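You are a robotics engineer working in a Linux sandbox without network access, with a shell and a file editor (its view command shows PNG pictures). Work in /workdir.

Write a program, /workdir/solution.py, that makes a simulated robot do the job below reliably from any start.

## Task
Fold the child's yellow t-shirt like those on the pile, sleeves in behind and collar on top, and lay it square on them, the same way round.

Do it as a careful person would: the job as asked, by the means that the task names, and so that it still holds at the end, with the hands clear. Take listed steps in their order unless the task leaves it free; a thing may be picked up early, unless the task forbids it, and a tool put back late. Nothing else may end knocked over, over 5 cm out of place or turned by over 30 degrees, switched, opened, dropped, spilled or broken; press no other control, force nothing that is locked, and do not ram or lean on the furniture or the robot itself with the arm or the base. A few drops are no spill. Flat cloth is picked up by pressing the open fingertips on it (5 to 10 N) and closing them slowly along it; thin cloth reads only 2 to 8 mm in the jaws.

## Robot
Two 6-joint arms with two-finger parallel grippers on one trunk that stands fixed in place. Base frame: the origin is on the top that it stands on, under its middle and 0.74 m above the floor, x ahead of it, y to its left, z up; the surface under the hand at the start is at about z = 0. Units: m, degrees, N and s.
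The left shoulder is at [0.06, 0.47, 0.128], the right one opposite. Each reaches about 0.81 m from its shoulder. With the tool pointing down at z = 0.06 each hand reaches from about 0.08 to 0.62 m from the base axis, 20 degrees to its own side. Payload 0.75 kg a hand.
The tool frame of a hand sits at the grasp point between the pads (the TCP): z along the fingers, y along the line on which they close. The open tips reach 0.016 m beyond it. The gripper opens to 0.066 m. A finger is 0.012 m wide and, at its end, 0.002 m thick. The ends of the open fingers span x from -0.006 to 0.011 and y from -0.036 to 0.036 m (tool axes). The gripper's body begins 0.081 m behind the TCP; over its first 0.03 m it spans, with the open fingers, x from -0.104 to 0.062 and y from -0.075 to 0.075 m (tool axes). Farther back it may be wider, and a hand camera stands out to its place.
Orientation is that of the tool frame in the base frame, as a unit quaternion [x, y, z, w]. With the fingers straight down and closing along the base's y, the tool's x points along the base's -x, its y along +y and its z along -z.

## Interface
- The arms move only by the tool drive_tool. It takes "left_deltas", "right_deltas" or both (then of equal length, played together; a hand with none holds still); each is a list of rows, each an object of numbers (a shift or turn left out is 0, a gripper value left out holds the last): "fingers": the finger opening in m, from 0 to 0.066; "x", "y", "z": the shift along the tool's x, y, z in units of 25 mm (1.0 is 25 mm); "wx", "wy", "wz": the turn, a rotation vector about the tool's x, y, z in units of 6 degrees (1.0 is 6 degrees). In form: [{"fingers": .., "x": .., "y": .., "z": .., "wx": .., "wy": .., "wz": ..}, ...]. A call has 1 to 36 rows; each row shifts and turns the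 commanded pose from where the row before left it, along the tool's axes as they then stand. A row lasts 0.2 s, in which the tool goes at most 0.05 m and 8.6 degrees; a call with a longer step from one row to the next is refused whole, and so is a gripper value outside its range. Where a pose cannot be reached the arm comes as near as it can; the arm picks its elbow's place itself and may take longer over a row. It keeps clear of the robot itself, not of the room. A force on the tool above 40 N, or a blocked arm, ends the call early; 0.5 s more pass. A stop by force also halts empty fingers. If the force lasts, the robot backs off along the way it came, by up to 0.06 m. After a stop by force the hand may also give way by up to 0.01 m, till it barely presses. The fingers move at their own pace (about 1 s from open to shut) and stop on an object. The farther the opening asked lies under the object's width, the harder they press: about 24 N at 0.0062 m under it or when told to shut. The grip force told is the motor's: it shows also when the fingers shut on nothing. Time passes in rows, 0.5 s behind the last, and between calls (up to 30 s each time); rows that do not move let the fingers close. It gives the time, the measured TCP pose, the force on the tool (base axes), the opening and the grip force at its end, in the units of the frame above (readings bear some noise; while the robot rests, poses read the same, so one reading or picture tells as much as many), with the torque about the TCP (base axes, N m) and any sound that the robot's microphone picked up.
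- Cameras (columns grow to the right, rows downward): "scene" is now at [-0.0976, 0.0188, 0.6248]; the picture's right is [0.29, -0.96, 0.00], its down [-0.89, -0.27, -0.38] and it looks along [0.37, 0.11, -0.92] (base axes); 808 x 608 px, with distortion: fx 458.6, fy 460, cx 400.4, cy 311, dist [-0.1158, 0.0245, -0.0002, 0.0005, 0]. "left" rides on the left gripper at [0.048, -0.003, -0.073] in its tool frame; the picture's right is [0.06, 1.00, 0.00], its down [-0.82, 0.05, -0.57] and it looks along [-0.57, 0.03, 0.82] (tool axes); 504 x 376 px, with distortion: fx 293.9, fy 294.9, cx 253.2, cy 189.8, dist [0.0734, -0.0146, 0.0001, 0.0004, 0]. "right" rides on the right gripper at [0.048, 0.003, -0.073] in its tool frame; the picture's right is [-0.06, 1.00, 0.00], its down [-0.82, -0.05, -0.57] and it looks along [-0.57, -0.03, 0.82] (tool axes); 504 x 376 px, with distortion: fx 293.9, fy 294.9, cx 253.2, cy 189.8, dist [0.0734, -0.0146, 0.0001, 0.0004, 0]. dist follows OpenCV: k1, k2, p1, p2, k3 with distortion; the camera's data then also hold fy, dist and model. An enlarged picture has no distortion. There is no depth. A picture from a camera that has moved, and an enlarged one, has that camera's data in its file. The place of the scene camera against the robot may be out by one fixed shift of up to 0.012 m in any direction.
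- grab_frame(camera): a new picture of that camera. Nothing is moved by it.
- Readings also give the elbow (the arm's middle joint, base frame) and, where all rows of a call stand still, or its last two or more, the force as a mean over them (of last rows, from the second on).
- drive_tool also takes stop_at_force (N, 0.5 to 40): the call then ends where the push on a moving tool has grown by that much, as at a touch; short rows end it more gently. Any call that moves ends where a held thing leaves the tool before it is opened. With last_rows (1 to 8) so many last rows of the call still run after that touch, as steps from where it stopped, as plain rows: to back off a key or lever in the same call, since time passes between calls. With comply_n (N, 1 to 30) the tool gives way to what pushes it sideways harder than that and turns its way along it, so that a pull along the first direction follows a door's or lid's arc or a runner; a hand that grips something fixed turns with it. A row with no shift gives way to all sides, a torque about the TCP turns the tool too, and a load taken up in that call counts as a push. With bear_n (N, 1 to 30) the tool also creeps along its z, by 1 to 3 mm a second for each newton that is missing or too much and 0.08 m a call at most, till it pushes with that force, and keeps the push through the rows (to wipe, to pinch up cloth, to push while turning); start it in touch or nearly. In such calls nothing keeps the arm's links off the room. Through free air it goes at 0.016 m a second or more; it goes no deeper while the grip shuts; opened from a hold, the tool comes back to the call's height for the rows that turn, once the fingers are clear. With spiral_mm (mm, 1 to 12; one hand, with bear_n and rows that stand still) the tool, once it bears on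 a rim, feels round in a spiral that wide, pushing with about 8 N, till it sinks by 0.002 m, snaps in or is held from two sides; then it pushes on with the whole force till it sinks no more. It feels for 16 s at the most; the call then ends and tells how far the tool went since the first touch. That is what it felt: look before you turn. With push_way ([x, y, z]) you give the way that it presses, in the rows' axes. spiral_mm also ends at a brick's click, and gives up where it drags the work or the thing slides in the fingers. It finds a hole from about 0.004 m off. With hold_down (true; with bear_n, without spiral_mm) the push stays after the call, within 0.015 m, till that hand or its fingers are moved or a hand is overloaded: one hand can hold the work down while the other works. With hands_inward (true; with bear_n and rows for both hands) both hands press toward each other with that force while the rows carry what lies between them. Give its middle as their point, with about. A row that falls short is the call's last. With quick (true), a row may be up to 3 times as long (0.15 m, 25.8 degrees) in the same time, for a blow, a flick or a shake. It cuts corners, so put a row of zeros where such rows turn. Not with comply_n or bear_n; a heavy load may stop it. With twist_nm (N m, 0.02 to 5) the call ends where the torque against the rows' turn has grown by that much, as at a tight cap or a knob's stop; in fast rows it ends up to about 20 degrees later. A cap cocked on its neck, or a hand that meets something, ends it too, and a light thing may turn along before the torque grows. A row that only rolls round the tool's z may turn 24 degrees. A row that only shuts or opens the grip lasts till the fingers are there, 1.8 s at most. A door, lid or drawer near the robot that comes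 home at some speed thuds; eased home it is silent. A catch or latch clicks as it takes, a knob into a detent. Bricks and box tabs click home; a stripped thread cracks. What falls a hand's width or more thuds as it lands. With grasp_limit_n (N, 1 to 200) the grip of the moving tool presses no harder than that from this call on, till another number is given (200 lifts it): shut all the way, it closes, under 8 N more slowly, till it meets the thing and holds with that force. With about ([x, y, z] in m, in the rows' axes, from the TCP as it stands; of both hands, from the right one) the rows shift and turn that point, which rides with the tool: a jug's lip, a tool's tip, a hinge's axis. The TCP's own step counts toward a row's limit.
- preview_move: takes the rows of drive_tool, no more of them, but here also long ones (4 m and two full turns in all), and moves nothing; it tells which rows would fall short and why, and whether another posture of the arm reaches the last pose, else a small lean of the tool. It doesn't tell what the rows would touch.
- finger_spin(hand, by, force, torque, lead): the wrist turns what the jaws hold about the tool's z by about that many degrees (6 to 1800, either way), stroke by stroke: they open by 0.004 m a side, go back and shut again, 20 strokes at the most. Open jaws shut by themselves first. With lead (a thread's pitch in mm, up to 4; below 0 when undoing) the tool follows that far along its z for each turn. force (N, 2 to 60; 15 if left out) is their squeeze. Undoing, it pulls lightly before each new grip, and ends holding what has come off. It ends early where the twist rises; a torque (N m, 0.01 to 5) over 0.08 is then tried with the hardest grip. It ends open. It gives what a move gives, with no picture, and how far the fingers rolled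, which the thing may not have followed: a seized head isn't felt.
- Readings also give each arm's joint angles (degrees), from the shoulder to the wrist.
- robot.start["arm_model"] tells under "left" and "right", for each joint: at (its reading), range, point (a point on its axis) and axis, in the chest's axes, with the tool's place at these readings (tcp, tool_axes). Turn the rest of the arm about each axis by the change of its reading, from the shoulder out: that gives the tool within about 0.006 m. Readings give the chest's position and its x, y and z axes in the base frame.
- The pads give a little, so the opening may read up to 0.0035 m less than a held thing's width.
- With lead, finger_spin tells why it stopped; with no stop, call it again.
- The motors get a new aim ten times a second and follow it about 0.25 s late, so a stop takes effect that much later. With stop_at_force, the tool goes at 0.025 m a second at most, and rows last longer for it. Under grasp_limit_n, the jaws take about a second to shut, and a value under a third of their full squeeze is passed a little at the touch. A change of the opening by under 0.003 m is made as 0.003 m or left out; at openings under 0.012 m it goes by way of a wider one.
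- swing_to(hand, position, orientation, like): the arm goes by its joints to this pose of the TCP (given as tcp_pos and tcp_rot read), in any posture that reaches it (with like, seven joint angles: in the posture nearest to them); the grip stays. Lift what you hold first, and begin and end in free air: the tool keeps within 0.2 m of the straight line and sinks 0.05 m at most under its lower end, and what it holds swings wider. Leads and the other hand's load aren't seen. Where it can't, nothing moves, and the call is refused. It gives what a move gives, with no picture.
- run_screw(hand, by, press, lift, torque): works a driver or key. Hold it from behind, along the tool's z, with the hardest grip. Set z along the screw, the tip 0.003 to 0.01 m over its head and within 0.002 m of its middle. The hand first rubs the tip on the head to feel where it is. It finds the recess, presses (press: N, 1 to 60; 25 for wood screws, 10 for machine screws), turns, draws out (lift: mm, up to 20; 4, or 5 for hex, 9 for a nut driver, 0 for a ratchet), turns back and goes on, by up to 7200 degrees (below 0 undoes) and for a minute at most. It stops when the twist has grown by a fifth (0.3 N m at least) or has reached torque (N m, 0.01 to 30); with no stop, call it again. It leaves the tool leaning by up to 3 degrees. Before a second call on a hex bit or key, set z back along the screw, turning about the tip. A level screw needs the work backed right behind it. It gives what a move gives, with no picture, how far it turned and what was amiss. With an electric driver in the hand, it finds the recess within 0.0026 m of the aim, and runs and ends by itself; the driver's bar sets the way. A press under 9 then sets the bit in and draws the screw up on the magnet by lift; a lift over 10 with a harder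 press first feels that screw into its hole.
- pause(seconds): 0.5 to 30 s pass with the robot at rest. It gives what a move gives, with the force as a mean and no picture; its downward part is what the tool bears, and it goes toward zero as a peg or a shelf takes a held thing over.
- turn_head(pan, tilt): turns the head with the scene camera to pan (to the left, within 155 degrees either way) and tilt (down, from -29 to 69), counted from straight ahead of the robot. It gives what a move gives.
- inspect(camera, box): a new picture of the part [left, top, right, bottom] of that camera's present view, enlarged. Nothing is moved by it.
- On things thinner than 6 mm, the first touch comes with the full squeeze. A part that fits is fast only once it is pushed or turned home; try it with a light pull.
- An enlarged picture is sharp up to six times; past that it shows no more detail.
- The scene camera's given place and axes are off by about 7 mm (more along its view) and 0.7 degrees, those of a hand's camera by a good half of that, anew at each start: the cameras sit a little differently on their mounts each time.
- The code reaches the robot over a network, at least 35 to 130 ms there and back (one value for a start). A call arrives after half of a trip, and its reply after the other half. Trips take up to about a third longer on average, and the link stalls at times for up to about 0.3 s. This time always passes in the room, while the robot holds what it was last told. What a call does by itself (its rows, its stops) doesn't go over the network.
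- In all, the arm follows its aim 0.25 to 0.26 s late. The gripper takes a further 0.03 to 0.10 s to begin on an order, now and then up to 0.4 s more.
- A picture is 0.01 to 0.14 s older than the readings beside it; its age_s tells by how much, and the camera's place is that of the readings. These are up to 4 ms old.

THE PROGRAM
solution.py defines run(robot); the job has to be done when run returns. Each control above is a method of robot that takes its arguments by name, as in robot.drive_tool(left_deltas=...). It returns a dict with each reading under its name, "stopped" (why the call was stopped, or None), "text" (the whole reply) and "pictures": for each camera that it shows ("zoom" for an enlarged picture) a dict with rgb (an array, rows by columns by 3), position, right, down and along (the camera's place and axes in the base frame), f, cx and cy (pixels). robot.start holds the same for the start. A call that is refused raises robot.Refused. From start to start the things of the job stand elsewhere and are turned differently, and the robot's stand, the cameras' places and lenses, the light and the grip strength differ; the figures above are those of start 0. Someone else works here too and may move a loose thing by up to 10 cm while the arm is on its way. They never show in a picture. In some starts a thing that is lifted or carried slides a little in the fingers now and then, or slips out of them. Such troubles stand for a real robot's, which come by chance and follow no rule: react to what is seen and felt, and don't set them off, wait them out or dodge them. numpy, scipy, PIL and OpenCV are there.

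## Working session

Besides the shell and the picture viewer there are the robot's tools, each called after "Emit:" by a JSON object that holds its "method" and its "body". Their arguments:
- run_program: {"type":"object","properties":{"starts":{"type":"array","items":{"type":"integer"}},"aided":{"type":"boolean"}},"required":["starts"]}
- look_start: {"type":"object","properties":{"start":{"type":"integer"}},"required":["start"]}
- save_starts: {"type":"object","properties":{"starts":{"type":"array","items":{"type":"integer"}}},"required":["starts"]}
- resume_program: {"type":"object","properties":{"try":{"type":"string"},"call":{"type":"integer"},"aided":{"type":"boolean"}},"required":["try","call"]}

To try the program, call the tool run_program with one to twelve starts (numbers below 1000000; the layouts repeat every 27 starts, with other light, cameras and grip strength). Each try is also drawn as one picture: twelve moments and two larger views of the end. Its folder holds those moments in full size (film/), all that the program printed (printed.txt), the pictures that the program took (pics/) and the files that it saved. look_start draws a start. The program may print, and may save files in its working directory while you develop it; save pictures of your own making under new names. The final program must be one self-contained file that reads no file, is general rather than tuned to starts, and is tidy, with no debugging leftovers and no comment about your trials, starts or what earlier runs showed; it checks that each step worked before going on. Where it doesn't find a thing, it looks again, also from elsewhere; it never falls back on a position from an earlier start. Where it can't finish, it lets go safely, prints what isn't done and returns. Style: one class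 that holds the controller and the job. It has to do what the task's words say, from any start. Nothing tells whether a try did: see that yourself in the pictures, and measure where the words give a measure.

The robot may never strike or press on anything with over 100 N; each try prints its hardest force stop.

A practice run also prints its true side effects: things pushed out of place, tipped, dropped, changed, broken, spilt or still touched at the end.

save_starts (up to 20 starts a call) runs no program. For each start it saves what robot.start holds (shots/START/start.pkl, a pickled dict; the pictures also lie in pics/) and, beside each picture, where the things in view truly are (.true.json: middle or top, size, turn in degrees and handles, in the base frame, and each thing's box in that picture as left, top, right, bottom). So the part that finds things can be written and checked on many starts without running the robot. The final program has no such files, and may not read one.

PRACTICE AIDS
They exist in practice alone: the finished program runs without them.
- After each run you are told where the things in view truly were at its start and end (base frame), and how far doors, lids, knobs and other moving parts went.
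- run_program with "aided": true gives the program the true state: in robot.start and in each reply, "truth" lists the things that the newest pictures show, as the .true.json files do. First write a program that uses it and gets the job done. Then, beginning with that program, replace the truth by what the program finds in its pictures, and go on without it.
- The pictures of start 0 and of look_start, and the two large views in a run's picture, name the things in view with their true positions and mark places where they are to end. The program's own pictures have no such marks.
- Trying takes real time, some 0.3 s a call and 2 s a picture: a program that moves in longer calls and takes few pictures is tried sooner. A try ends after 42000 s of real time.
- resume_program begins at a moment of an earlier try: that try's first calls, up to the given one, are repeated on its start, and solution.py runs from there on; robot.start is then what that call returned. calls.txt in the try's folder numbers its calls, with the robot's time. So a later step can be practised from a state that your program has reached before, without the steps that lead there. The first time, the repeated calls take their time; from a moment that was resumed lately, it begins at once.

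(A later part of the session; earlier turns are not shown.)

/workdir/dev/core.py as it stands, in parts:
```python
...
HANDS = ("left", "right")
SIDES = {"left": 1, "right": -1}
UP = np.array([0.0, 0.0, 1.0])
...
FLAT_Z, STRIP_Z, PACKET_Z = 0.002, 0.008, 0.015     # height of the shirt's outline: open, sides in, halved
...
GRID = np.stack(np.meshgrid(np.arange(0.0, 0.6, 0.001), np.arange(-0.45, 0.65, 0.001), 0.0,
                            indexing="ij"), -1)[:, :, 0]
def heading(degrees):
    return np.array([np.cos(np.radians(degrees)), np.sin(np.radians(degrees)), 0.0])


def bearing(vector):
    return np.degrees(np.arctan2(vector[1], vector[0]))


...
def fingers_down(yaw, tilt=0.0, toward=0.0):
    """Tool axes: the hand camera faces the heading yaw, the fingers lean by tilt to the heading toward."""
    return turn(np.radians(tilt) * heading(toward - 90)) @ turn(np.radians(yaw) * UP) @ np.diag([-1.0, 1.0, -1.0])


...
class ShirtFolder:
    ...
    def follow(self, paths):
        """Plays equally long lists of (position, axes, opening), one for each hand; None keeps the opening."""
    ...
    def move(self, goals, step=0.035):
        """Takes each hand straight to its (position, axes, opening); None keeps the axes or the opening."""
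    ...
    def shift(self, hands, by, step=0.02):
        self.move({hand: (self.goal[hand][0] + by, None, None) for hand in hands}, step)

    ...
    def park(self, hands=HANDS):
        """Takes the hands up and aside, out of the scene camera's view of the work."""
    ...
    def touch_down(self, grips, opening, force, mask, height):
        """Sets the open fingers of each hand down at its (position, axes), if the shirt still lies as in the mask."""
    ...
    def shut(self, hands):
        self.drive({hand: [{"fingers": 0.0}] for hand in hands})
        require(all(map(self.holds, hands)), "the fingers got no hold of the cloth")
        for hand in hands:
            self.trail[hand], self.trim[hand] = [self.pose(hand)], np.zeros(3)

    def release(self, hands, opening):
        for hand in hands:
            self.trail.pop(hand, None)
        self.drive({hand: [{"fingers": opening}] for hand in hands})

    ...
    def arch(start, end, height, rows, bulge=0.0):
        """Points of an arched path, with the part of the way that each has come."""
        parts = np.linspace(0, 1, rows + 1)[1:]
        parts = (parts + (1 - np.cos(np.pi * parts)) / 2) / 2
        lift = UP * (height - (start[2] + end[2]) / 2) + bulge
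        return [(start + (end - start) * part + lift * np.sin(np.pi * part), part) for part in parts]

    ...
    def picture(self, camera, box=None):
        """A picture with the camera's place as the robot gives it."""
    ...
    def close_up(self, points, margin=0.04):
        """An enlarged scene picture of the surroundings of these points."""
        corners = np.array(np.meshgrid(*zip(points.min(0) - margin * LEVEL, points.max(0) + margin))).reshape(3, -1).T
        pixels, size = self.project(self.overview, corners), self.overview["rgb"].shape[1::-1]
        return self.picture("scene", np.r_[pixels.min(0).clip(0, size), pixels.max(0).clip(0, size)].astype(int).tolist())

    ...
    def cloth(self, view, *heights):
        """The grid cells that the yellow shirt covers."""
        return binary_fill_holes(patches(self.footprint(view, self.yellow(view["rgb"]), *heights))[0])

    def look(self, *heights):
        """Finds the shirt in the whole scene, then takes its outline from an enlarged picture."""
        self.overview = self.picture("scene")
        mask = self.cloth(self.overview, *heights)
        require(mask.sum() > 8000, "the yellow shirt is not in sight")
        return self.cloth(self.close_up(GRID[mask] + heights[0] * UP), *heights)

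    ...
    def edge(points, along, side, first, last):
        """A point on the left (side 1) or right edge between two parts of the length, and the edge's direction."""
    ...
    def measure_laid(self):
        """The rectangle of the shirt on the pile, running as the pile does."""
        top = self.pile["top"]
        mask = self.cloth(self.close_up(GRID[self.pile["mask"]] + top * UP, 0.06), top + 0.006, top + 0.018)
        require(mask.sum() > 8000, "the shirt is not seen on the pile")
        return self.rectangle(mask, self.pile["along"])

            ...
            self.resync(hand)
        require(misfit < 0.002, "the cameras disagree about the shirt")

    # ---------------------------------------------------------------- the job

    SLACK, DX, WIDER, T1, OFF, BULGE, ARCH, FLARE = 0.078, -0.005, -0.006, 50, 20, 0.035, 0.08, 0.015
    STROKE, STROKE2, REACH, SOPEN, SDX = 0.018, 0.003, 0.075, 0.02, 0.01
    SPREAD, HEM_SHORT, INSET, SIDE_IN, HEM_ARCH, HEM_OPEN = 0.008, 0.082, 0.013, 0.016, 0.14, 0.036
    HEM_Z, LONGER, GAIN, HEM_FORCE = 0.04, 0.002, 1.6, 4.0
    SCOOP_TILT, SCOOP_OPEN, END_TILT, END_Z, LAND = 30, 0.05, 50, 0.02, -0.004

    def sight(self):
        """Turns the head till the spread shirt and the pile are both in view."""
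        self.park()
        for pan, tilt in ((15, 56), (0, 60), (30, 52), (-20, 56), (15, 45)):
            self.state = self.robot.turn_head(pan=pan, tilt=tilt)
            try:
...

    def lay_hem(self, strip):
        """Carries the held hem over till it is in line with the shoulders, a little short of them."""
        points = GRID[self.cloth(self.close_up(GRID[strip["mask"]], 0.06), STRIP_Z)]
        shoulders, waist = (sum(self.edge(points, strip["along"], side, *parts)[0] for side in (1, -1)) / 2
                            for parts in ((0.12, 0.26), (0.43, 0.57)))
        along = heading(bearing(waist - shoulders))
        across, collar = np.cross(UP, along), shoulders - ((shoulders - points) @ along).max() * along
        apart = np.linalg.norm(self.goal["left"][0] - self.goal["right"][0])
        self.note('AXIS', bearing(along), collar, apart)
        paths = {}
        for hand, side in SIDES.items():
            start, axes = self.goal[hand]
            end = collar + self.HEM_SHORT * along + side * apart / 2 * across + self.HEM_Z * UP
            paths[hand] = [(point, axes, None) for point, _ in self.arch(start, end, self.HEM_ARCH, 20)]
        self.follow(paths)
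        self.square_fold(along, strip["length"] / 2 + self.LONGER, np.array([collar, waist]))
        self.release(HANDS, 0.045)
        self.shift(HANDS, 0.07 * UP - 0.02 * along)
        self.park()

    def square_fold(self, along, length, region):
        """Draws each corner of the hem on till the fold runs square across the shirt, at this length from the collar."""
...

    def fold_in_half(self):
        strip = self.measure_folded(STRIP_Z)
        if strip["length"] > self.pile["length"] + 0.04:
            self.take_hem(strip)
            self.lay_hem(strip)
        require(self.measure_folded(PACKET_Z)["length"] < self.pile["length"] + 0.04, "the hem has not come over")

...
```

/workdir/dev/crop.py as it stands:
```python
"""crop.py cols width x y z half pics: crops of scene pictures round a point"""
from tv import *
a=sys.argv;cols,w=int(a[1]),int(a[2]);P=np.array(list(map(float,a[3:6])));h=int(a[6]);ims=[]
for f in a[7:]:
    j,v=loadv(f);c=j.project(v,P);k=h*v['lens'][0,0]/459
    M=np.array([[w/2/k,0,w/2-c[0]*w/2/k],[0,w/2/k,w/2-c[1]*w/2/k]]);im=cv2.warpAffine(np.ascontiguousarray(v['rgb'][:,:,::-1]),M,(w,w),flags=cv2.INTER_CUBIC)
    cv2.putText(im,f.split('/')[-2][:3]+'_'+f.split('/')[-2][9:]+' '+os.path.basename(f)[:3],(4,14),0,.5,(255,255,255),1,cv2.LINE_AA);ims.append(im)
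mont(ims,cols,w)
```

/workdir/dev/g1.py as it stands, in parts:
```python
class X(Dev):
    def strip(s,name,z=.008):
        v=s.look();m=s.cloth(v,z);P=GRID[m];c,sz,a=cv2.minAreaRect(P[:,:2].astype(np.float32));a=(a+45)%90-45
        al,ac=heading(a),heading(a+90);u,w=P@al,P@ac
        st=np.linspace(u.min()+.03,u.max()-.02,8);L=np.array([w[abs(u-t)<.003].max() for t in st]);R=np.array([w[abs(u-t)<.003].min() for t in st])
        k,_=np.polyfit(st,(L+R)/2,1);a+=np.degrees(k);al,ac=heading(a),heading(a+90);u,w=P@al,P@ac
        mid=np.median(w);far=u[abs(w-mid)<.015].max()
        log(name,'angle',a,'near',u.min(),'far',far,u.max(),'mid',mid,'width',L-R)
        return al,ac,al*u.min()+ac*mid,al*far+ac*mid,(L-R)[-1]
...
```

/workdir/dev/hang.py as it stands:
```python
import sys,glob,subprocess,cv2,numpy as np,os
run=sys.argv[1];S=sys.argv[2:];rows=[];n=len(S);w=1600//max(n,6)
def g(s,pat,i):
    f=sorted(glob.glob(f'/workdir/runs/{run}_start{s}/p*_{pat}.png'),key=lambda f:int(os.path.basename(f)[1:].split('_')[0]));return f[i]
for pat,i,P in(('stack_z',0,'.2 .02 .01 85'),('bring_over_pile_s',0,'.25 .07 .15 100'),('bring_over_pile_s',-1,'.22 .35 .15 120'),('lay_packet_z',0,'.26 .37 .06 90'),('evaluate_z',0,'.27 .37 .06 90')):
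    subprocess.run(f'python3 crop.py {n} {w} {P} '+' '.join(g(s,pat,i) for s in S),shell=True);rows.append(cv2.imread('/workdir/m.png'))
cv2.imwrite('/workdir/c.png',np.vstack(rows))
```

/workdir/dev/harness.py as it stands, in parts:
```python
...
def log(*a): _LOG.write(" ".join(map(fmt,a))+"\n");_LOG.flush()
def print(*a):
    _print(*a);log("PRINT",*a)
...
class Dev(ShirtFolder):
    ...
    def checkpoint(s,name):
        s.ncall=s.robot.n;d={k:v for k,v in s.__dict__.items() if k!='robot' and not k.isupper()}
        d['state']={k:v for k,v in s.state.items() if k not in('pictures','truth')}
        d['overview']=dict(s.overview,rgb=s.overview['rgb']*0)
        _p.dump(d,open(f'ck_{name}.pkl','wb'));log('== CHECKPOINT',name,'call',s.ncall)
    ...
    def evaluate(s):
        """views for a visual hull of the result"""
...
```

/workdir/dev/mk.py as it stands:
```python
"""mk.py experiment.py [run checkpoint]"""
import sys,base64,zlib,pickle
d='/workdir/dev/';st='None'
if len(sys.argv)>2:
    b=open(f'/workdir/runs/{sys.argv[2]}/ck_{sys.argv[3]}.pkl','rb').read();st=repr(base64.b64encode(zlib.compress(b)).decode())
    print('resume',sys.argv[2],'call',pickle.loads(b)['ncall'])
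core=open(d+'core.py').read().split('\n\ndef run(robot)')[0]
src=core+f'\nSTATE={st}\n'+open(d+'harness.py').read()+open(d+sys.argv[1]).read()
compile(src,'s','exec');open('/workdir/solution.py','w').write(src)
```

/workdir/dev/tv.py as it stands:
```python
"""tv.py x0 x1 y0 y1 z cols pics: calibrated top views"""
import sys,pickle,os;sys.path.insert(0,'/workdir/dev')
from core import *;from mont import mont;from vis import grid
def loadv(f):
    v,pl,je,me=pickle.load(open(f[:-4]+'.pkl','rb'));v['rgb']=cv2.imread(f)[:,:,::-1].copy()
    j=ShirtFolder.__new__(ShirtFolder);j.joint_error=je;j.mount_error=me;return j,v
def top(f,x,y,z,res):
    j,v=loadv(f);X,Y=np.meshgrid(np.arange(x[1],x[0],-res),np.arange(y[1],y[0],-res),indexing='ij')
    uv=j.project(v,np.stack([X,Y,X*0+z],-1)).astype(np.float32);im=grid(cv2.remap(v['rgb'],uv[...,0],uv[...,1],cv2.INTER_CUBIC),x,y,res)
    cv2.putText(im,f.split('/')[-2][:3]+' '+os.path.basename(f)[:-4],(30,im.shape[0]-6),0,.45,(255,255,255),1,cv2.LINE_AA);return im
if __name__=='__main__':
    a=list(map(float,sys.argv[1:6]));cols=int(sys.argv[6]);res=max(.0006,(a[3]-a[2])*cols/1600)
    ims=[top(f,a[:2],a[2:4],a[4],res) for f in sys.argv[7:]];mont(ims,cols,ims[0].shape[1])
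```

```bash
cd /workdir/dev && python3 - <<'E'
s=open('core.py').read()
a=s.index('    def lay_hem(self');b=s.index('    def fold_in_half(')
s=s[:a]+'''    def lay_hem(self, strip):
        """Carries the held hem over to its mirror image in a line square across the middle of the strip."""
        points = GRID[self.cloth(self.close_up(GRID[strip["mask"]], 0.06), STRIP_Z)]
        shoulders, waist = (sum(self.edge(points, strip["along"], side, *parts)[0] for side in (1, -1)) / 2
                            for parts in ((0.12, 0.26), (0.43, 0.57)))
        along = heading(bearing(waist - shoulders))
        across = np.cross(UP, along)
        middle = shoulders + (((points - shoulders) @ along).min() + strip["length"] / 2 + self.LONGER) * along
        apart = (self.goal["left"][0] - self.goal["right"][0]) @ across
        self.note('AXIS', bearing(along), middle, apart)
        paths = {}
        for hand, side in SIDES.items():
            start, axes = self.goal[hand]
            end = middle - ((start - middle) @ along) * along + side * apart / 2 * across + self.HEM_Z * UP
            paths[hand] = [(point, axes, None) for point, _ in self.arch(start, end, self.HEM_ARCH, 20)]
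        self.follow(paths)
        self.release(HANDS, 0.045)
        self.shift(HANDS, 0.07 * UP - 0.02 * along)
        self.park()

'''+s[b:]
s=s.replace("HEM_Z, LONGER, GAIN, HEM_FORCE = 0.04, 0.002, 1.6, 4.0","HEM_Z, LONGER, HEM_FORCE = 0.04, 0.016, 4.0")
open('core.py','w').write(s)
E
cat > side.py <<'E'
class Side(Dev):
    SIDE=True;AT=.098;ST,SO,SF,SIN,GAP=30,.06,3.0,.008,.004
    def note(s,*a): log(*a)
    def fold_side(s,side):
        s.checkpoint('open' if side>0 else 'one');super().fold_side(side)
    def fold_in_half(s):
        s.checkpoint('two');super().fold_in_half()
    def take_packet(self,packet,roll,floor):
        if not self.SIDE: return super().take_packet(packet,roll,floor)
        along,out,yaw=packet['along'],packet['across'],bearing(packet['along']);tilt,opening=self.ST,self.SO
        part=self.AT/packet['length'];edge=self.edge(GRID[self.look(.008,.02)],along,1,part-.1,part+.1)[0]
        self.width=packet['width']
        axes=fingers_down(yaw,tilt,yaw-90)
        grip=edge+(self.GAP-opening/2*np.cos(np.radians(tilt)))*out+floor*UP
        self.touch_down({'left':(grip,axes)},opening,self.SF,packet['mask'],floor+PACKET_Z)
        self.picture('left')
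        start,sink=self.goal['left'][0],-opening/2*np.sin(np.radians(tilt))*UP-self.SIN*out
        self.follow({'left':[(start+sink*part,axes,opening*(1-part)) for part in(.25,.5,.72,1.)]})
        self.shut(['left']);self.close_up(GRID[packet['mask']])
        self.follow({'left':[(grip+(.01+.18*np.sin(a))*UP-(.006+.075*(1-np.cos(a)))*out,fingers_down(yaw,tilt*(1-a/np.pi*2),yaw-90),None) for a in np.linspace(0,np.pi/2,11)[1:]]})
    def bring_over_pile(self,hang):
        if not self.SIDE: return super().bring_over_pile(hang)
        self.move({'left':(np.array([.25,.07,self.pile['top']+hang+.06]),fingers_down(0),None)},.03)
        self.overview=self.picture('scene');pile=self.pile;yaw=bearing(pile['along'])
        self.move({'left':(self.landing()+(self.pile['top']+hang+.05)*UP,fingers_down(yaw,35,yaw+90),None)},.025);self.picture('scene')
    def landing(self): return self.pile['centre']+(self.AT-.088)*self.pile['along']+(self.width/2+0.0)*self.pile['across']
    def lay_packet(self,length):
        if not self.SIDE: return super().lay_packet(length)
        hang=self.width-.015;self.bring_over_pile(hang)
        along,way,yaw,top=self.pile['along'],-self.pile['across'],bearing(self.pile['along']),self.pile['top']
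        start=self.landing()+(top+self.END_Z)*UP
        self.follow({'left':[(start+(hang-.02)*np.sin(a)**1.3*way+(hang-.01)*np.cos(a)*UP,fingers_down(yaw,35+10*a/np.pi*2,yaw+90),None) for a in np.linspace(0,np.pi/2,13)]})
        for _ in range(3):
            laid=self.measure_laid();left=self.edge(GRID[laid['mask']],along,1,.2,.85)[0]
            short=(self.pile['centre']-left)@way-self.width/2+.004;aside=(self.pile['centre']-laid['centre'])@along;log('SHORT',short,aside)
            if short<.004: break
            pull=min(short,.025);self.shift(['left'],pull*way+np.clip(aside,-pull/2,pull/2)*along,.008)
        self.release(['left'],.04)
        self.move({'left':(self.goal['left'][0]+.035*way+.015*UP,fingers_down(yaw,38,yaw+90),None)},.012)
        self.move({'left':(self.goal['left'][0]+.1*UP,fingers_down(yaw),None)},.03)
        self.park(['left'])
    def stack(s):
        s.checkpoint('half');super().stack();s.measure_laid();s.checkpoint('laid');s.evaluate()
def variant(robot,V):
    import os
    n=int(os.getcwd().split('start')[-1].split('_')[0]);return V[n%len(V)]
E
cat side.py > h5.py; cat >> h5.py <<'E'
V=[dict(),dict(ST=20),dict(ST=40),dict(ST=40,SO=.066,SIN=.016),dict(ST=20,SO=.045),dict(ST=30,SO=.05,SIN=.016),dict(ST=10,SO=.04),dict(ST=30,SO=.066,SIN=0.0,SF=5),
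dict(SIDE=False,SCOOP_OPEN=.066,SCOOP_TILT=20),dict(SIDE=False,SCOOP_OPEN=.066,SCOOP_TILT=35),dict(SIDE=False,SCOOP_OPEN=.035,SCOOP_TILT=30),dict(SIDE=False,SCOOP_OPEN=.06,SCOOP_TILT=10)]
def run(robot):
    s=Side(robot);v=variant(robot,V);log(v);s.__dict__.update(v);s.run()
E
python3 mk.py h5.py; python3 -c "print([(n,n%12) for n in range(54,66)])"
```

```text
[(54, 6), (55, 7), (56, 8), (57, 9), (58, 10), (59, 11), (60, 0), (61, 1), (62, 2), (63, 3), (64, 4), (65, 5)]
```

Emit:
{"method": "run_program", "body": {"starts": [54,55,56,57,58,59,60,61,62,63,64,65], "aided": true}}

```text
start 54: the program ran to its end; ended at 176 s after 135 calls; force stops 0; side effects: none; picture: runs/020_start54/film.png
truly, at the start (base frame, m): yellow t-shirt middle [0.241, 0.02, 0.002], its own corners (two of the hem, then the upper outer ends) [[0.424, 0.155, 0.002], [0.423, -0.114, 0.005], [0.154, -0.189, 0.003], [0.154, 0.229, 0.003]], the middle of its top edge [0.081, 0.02, 0.002], 100% lying open; folded pink t-shirt middle [0.295, 0.366, 0.03], turned 113.0 degrees; folded teal t-shirt middle [0.295, 0.369, 0.01], turned 110.0 degrees
truly, at the end (base frame, m): yellow t-shirt middle [0.31, 0.382, 0.063], its own corners (two of the hem, then the upper outer ends) [[0.239, 0.319, 0.044], [0.228, 0.444, 0.03], [0.321, 0.342, 0.051], [0.282, 0.429, 0.064]], the middle of its top edge [0.245, 0.352, 0.044], 23% lying open; folded pink t-shirt middle [0.295, 0.366, 0.03], turned 113.0 degrees; folded teal t-shirt middle [0.295, 0.369, 0.01], turned 110.0 degrees
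The shirt lies folded on the pile.

start 55: the program ran to its end; ended at 246 s after 180 calls; force stops 0; side effects: none; picture: runs/020_start55/film.png
truly, at the start (base frame, m): yellow t-shirt middle [0.241, 0.02, 0.002], its own corners (two of the hem, then the upper outer ends) [[0.423, 0.155, 0.002], [0.424, -0.114, 0.005], [0.154, -0.189, 0.003], [0.153, 0.229, 0.003]], the middle of its top edge [0.081, 0.02, 0.002], 100% lying open; folded pink t-shirt middle [0.255, 0.354, 0.03], turned 64.0 degrees; folded teal t-shirt middle [0.262, 0.363, 0.01], turned 62.0 degrees
truly, at the end (base frame, m): yellow t-shirt middle [0.228, 0.089, 0.025], its own corners (two of the hem, then the upper outer ends) [[0.145, 0.053, 0.002], [0.228, 0.006, 0.002], [0.204, 0.088, 0.037], [0.213, 0.117, 0.012]], the middle of its top edge [0.157, 0.13, 0.013], 19% lying open; folded pink t-shirt middle [0.255, 0.354, 0.03], turned 64.0 degrees; folded teal t-shirt middle [0.262, 0.363, 0.01], turned 62.0 degrees
Stopped: the shirt is not seen on the pile. Not done: laying it square on the pile.

start 56: the program ran to its end; ended at 177 s after 132 calls; force stops 0; side effects: none; picture: runs/020_start56/film.png
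truly, at the start (base frame, m): yellow t-shirt middle [0.241, 0.02, 0.002], its own corners (two of the hem, then the upper outer ends) [[0.423, 0.155, 0.002], [0.424, -0.114, 0.005], [0.154, -0.189, 0.003], [0.153, 0.229, 0.003]], the middle of its top edge [0.081, 0.02, 0.002], 100% lying open; folded pink t-shirt middle [0.312, 0.305, 0.03], turned 93.0 degrees; folded teal t-shirt middle [0.313, 0.313, 0.01], turned 91.0 degrees
truly, at the end (base frame, m): yellow t-shirt middle [0.322, 0.304, 0.059], its own corners (two of the hem, then the upper outer ends) [[0.244, 0.262, 0.044], [0.244, 0.324, 0.046], [0.314, 0.249, 0.061], [0.311, 0.362, 0.056]], the middle of its top edge [0.236, 0.309, 0.053], 22% lying open; folded pink t-shirt middle [0.312, 0.305, 0.03], turned 93.0 degrees; folded teal t-shirt middle [0.313, 0.313, 0.01], turned 91.0 degrees
The shirt lies folded on the pile.

start 57: the program ran to its end; ended at 190 s after 137 calls; force stops 0; side effects: none; picture: runs/020_start57/film.png
truly, at the start (base frame, m): yellow t-shirt middle [0.241, 0.02, 0.002], its own corners (two of the hem, then the upper outer ends) [[0.423, 0.155, 0.002], [0.424, -0.114, 0.005], [0.154, -0.189, 0.003], [0.153, 0.229, 0.003]], the middle of its top edge [0.081, 0.02, 0.002], 100% lying open; folded pink t-shirt middle [0.28, 0.391, 0.03], turned 115.0 degrees; folded teal t-shirt middle [0.279, 0.394, 0.01], turned 112.0 degrees
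truly, at the end (base frame, m): yellow t-shirt middle [0.295, 0.397, 0.058], its own corners (two of the hem, then the upper outer ends) [[0.235, 0.34, 0.05], [0.216, 0.394, 0.051], [0.32, 0.346, 0.059], [0.255, 0.435, 0.063]], the middle of its top edge [0.211, 0.354, 0.06], 25% lying open; folded pink t-shirt middle [0.28, 0.391, 0.03], turned 115.0 degrees; folded teal t-shirt middle [0.279, 0.394, 0.01], turned 112.0 degrees
The shirt lies folded on the pile.

start 58: the program ran to its end; ended at 184 s after 140 calls; force stops 0; side effects: none; picture: runs/020_start58/film.png
truly, at the start (base frame, m): yellow t-shirt middle [0.241, 0.02, 0.002], its own corners (two of the hem, then the upper outer ends) [[0.423, 0.155, 0.002], [0.424, -0.114, 0.005], [0.154, -0.189, 0.003], [0.153, 0.229, 0.003]], the middle of its top edge [0.081, 0.02, 0.002], 100% lying open; folded pink t-shirt middle [0.275, 0.416, 0.03], turned 65.0 degrees; folded teal t-shirt middle [0.282, 0.425, 0.01], turned 62.0 degrees
truly, at the end (base frame, m): yellow t-shirt middle [0.275, 0.412, 0.06], its own corners (two of the hem, then the upper outer ends) [[0.244, 0.428, 0.041], [0.258, 0.5, 0.042], [0.231, 0.393, 0.047], [0.258, 0.462, 0.073]], the middle of its top edge [0.213, 0.451, 0.05], 27% lying open; folded pink t-shirt middle [0.275, 0.416, 0.03], turned 65.0 degrees; folded teal t-shirt middle [0.282, 0.425, 0.01], turned 62.0 degrees
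The shirt lies folded on the pile.

start 59: the program ran to its end; ended at 192 s after 144 calls; force stops 0; side effects: none; picture: runs/020_start59/film.png
truly, at the start (base frame, m): yellow t-shirt middle [0.241, 0.02, 0.002], its own corners (two of the hem, then the upper outer ends) [[0.424, 0.155, 0.002], [0.423, -0.114, 0.005], [0.154, -0.189, 0.003], [0.154, 0.229, 0.003]], the middle of its top edge [0.081, 0.02, 0.002], 100% lying open; folded pink t-shirt middle [0.247, 0.363, 0.03], turned 126.0 degrees; folded teal t-shirt middle [0.246, 0.374, 0.01], turned 123.0 degrees
truly, at the end (base frame, m): yellow t-shirt middle [0.267, 0.372, 0.058], its own corners (two of the hem, then the upper outer ends) [[0.226, 0.308, 0.046], [0.21, 0.352, 0.047], [0.288, 0.326, 0.058], [0.222, 0.402, 0.064]], the middle of its top edge [0.201, 0.312, 0.053], 24% lying open; folded pink t-shirt middle [0.247, 0.363, 0.03], turned 126.0 degrees; folded teal t-shirt middle [0.246, 0.374, 0.01], turned 123.0 degrees
The shirt lies folded on the pile.

start 60: the program ran to its end; ended at 171 s after 135 calls; force stops 0; side effects: none; picture: runs/020_start60/film.png
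truly, at the start (base frame, m): yellow t-shirt middle [0.241, 0.02, 0.002], its own corners (two of the hem, then the upper outer ends) [[0.424, 0.155, 0.002], [0.423, -0.114, 0.005], [0.154, -0.189, 0.003], [0.154, 0.229, 0.003]], the middle of its top edge [0.081, 0.02, 0.002], 100% lying open; folded pink t-shirt middle [0.299, 0.396, 0.03], turned 106.0 degrees; folded teal t-shirt middle [0.298, 0.399, 0.01], turned 103.0 degrees
truly, at the end (base frame, m): yellow t-shirt middle [0.314, 0.413, 0.059], its own corners (two of the hem, then the upper outer ends) [[0.26, 0.341, 0.042], [0.218, 0.487, 0.029], [0.32, 0.371, 0.055], [0.295, 0.465, 0.059]], the middle of its top edge [0.235, 0.396, 0.045], 25% lying open; folded pink t-shirt middle [0.299, 0.396, 0.03], turned 106.0 degrees; folded teal t-shirt middle [0.298, 0.399, 0.01], turned 103.0 degrees
The shirt lies folded on the pile.

start 61: the program ran to its end; ended at 182 s after 138 calls; force stops 0; side effects: none; picture: runs/020_start61/film.png
truly, at the start (base frame, m): yellow t-shirt middle [0.241, 0.02, 0.002], its own corners (two of the hem, then the upper outer ends) [[0.424, 0.155, 0.002], [0.423, -0.114, 0.005], [0.154, -0.189, 0.003], [0.154, 0.229, 0.003]], the middle of its top edge [0.081, 0.02, 0.002], 100% lying open; folded pink t-shirt middle [0.306, 0.344, 0.03], turned 112.0 degrees; folded teal t-shirt middle [0.306, 0.347, 0.01], turned 109.0 degrees
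truly, at the end (base frame, m): yellow t-shirt middle [0.322, 0.341, 0.059], its own corners (two of the hem, then the upper outer ends) [[0.257, 0.279, 0.051], [0.211, 0.395, 0.052], [0.342, 0.298, 0.058], [0.299, 0.4, 0.057]], the middle of its top edge [0.246, 0.333, 0.057], 24% lying open; folded pink t-shirt middle [0.306, 0.344, 0.03], turned 112.0 degrees; folded teal t-shirt middle [0.306, 0.347, 0.01], turned 109.0 degrees
The shirt lies folded on the pile.

start 62: the program ran to its end; ended at 251 s after 181 calls; force stops 0; side effects: none; picture: runs/020_start62/film.png
truly, at the start (base frame, m): yellow t-shirt middle [0.241, 0.02, 0.002], its own corners (two of the hem, then the upper outer ends) [[0.424, 0.155, 0.002], [0.423, -0.114, 0.005], [0.154, -0.189, 0.003], [0.154, 0.229, 0.003]], the middle of its top edge [0.081, 0.02, 0.002], 100% lying open; folded pink t-shirt middle [0.237, 0.358, 0.03], turned 66.0 degrees; folded teal t-shirt middle [0.244, 0.368, 0.01], turned 64.0 degrees
truly, at the end (base frame, m): yellow t-shirt middle [0.229, 0.057, 0.021], its own corners (two of the hem, then the upper outer ends) [[0.178, -0.011, 0.012], [0.215, -0.005, 0.002], [0.191, 0.07, 0.026], [0.215, 0.048, 0.01]], the middle of its top edge [0.154, 0.051, 0.014], 22% lying open; folded pink t-shirt middle [0.237, 0.358, 0.03], turned 66.0 degrees; folded teal t-shirt middle [0.244, 0.368, 0.01], turned 64.0 degrees
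Stopped: the shirt is not seen on the pile. Not done: laying it square on the pile.

start 63: the program ran to its end; ended at 220 s after 181 calls; force stops 0; side effects: child tee is still touched; picture: runs/020_start63/film.png
truly, at the start (base frame, m): yellow t-shirt middle [0.241, 0.02, 0.002], its own corners (two of the hem, then the upper outer ends) [[0.423, 0.155, 0.002], [0.424, -0.114, 0.005], [0.154, -0.189, 0.003], [0.153, 0.229, 0.003]], the middle of its top edge [0.081, 0.02, 0.002], 100% lying open; folded pink t-shirt middle [0.264, 0.353, 0.03], turned 60.0 degrees; folded teal t-shirt middle [0.272, 0.359, 0.01], turned 58.0 degrees
truly, at the end (base frame, m): yellow t-shirt middle [0.23, 0.034, 0.021], its own corners (two of the hem, then the upper outer ends) [[0.123, 0.046, 0.002], [0.171, -0.022, 0.002], [0.201, 0.054, 0.033], [0.227, 0.03, 0.005]], the middle of its top edge [0.167, 0.025, 0.011], 23% lying open; folded pink t-shirt middle [0.264, 0.353, 0.03], turned 60.0 degrees; folded teal t-shirt middle [0.272, 0.359, 0.01], turned 58.0 degrees
Stopped: the place is out of the arm's reach. Not done: laying it square on the pile.

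start 64: the program ran to its end; ended at 179 s after 143 calls; force stops 0; side effects: none; picture: runs/020_start64/film.png
truly, at the start (base frame, m): yellow t-shirt middle [0.241, 0.02, 0.002], its own corners (two of the hem, then the upper outer ends) [[0.423, 0.155, 0.002], [0.424, -0.114, 0.005], [0.154, -0.189, 0.003], [0.153, 0.229, 0.003]], the middle of its top edge [0.081, 0.02, 0.002], 100% lying open; folded pink t-shirt middle [0.279, 0.386, 0.03], turned 71.0 degrees; folded teal t-shirt middle [0.285, 0.399, 0.01], turned 68.0 degrees
truly, at the end (base frame, m): yellow t-shirt middle [0.298, 0.367, 0.058], its own corners (two of the hem, then the upper outer ends) [[0.2, 0.346, 0.042], [0.26, 0.492, 0.039], [0.28, 0.323, 0.056], [0.302, 0.425, 0.063]], the middle of its top edge [0.227, 0.41, 0.045], 27% lying open; folded pink t-shirt middle [0.279, 0.386, 0.03], turned 71.0 degrees; folded teal t-shirt middle [0.285, 0.399, 0.01], turned 68.0 degrees
The shirt lies folded on the pile.

start 65: the program ran to its end; ended at 189 s after 145 calls; force stops 0; side effects: none; picture: runs/020_start65/film.png
truly, at the start (base frame, m): yellow t-shirt middle [0.241, 0.02, 0.002], its own corners (two of the hem, then the upper outer ends) [[0.423, 0.155, 0.002], [0.424, -0.114, 0.005], [0.154, -0.189, 0.003], [0.153, 0.229, 0.003]], the middle of its top edge [0.081, 0.02, 0.002], 100% lying open; folded pink t-shirt middle [0.259, 0.346, 0.03], turned 111.0 degrees; folded teal t-shirt middle [0.259, 0.35, 0.01], turned 108.0 degrees
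truly, at the end (base frame, m): yellow t-shirt middle [0.271, 0.357, 0.059], its own corners (two of the hem, then the upper outer ends) [[0.228, 0.292, 0.042], [0.174, 0.417, 0.021], [0.285, 0.31, 0.051], [0.237, 0.408, 0.062]], the middle of its top edge [0.195, 0.33, 0.052], 25% lying open; folded pink t-shirt middle [0.259, 0.346, 0.03], turned 111.0 degrees; folded teal t-shirt middle [0.259, 0.35, 0.01], turned 108.0 degrees
The shirt lies folded on the pile.
```

```bash
cd /workdir/dev; python3 rep.py 020 sum | cut -c1-330; grep -h AXIS ../runs/020_*/log.txt | cut -d' ' -f2 | tr '\n' ' '; python3 rep.py 020 pack && python3 rep.py 020 over 0; python3 hang.py 020 54 60 61 64 65 55
```

```text
54 {'ST': 10, 'SO': 0.04} | grips 3.5 2.7 5.9 3.5 8.2 | top [23, 37, 37, 97] | [(351, 144, '1.9'), (186, 146, '2.7')] | short 0 [] []
     centre [20, 9] corners [[-52, 84], [-57, -57], [80, -60], [73, 60]] neck [-51, 7] 0.23
55 {'ST': 30, 'SO': 0.066, 'SIN': 0.0, 'SF': 5} | grips 4.1 2.6 7.8 3.2 8.4 11.3 12.5 | top [25, 42, 42, 55, 82] | [(349, 149, '1.2'), (178, 147, '0.6')] | short 0 ["RuntimeError: the shirt is not seen on the pile ['attempt', 'stack', 'stack', 'lay_packet', 'measure_laid', 'measure_laid', 'require']", "RuntimeError: the shirt is
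56 {'SIDE': False, 'SCOOP_OPEN': 0.066, 'SCOOP_TILT': 20} | grips 3.8 2.4 7.3 5.3 8.8 | top [28, 34, 34, 82] | [(348, 141, '1.2'), (177, 144, '3.1')] | short 0 [] []
     centre [10, -2] corners [[-80, 36], [-80, -52], [77, -66], [76, 66]] neck [-76, 8] 0.22
57 {'SIDE': False, 'SCOOP_OPEN': 0.066, 'SCOOP_TILT': 35} | grips 3.5 3.5 2.7 5.1 5.1 | top [25, 41, 41, 79] | [(348, 144, '1.1'), (180, 150, '6.2')] | short 0 [] []
     centre [16, -1] corners [[-77, 48], [-87, -45], [89, -66], [85, 71]] neck [-78, -4] 0.25
58 {'SIDE': False, 'SCOOP_OPEN': 0.035, 'SCOOP_TILT': 30} | grips 3.4 3.4 5.6 5.2 3.5 | top [22, 35, 35, 100] | [(348, 152, '-0.7'), (177, 153, '-2.2')] | short 0 [] []
     centre [2, -4] corners [[-80, -80], [82, -43], [76, 55], [-60, 74]] neck [-71, 6] 0.27
59 {'SIDE': False, 'SCOOP_OPEN': 0.06, 'SCOOP_TILT': 10} | grips 3.2 3.5 6.3 4.3 8.8 | top [26, 39, 39, 89] | [(348, 145, '1.5'), (180, 149, '7.7')] | short 0 [] []
     centre [21, -4] corners [[-70, 31], [-67, -56], [94, -67], [75, 68]] neck [-67, -14] 0.24
60 {} | grips 3.2 3.5 6.5 4.0 6.5 | top [24, 35, 35, 89] | [(349, 146, '1.3'), (177, 150, '1.1')] | short 0 [] []
     centre [19, 12] corners [[-53, 110], [-46, -66], [79, -60], [67, 69]] neck [-62, 18] 0.25
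61 {'ST': 20} | grips 3.4 3.8 4.9 7.6 8.6 | top [25, 37, 37, 90] | [(350, 146, '-0.3'), (176, 147, '-2.3')] | short 0 [] []
     centre [14, -9] corners [[-69, 83], [-62, -83], [73, -77], [59, 43]] neck [-60, 12] 0.24
62 {'ST': 40} | grips 3.2 3.5 5.1 3.5 6.5 9.5 8.9 | top [23, 34, 34, 80, 61] | [(347, 145, '0.5'), (180, 146, '2.6')] | short 6 ["RuntimeError: the shirt is not seen on the pile ['attempt', 'stack', 'stack', 'lay_packet', 'measure_laid', 'measure_laid', 'require']", "RuntimeError: the shirt is not seen on the pile ['attempt', 's
63 {'ST': 40, 'SO': 0.066, 'SIN': 0.016} | grips 2.4 3.3 4.0 4.2 8.4 9.7 8.1 | top [23, 36, 36, 59, 49] | [(351, 151, '4.1'), (180, 156, '1.9')] | short 14 ["RuntimeError: the shirt is not seen on the pile ['attempt', 'stack', 'stack', 'lay_packet', 'measure_laid', 'measure_laid', 'require']", "RuntimeError: the place is out of 
64 {'ST': 20, 'SO': 0.045} | grips 3.5 3.2 4.1 3.7 6.9 | top [28, 36, 36, 94] | [(350, 146, '-1.4'), (176, 152, '-3.3')] | short 0 [] []
     centre [24, -12] corners [[-59, -86], [83, -82], [83, 45], [-52, 94]] neck [-57, 6] 0.27
65 {'ST': 30, 'SO': 0.05, 'SIN': 0.016} | grips 3.4 3.4 8.2 4.3 7.4 | top [24, 39, 39, 92] | [(348, 143, '0.5'), (178, 143, '2.0')] | short 0 [] []
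     centre [15, 6] corners [[-55, 105], [-36, -84], [82, -54], [68, 62]] neck [-65, 8] 0.25
-0.8910 -1.9226 2.1044 1.2083 -2.2143 3.9492 0.8532 -1.7676 2.2312 0.4845 -2.5283 0.2046 Traceback (most recent call last):
  File "/workdir/dev/hang.py", line 6, in <module>
    subprocess.run(f'python3 crop.py {n} {w} {P} '+' '.join(g(s,pat,i) for s in S),shell=True);rows.append(cv2.imread('/workdir/m.png'))
                                                   ~~~~~~~~^^^^^^^^^^^^^^^^^^^^^^^
  File "/workdir/dev/hang.py", line 6, in <genexpr>
    subprocess.run(f'python3 crop.py {n} {w} {P} '+' '.join(g(s,pat,i) for s in S),shell=True);rows.append(cv2.imread('/workdir/m.png'))
                                                            ~^^^^^^^^^
  File "/workdir/dev/hang.py", line 4, in g
    f=sorted(glob.glob(f'/workdir/runs/{run}_start{s}/p*_{pat}.png'),key=lambda f:int(os.path.basename(f)[1:].split('_')[0]));return f[i]
                                                                                                                                     ~^^^
IndexError: list index out of range
```

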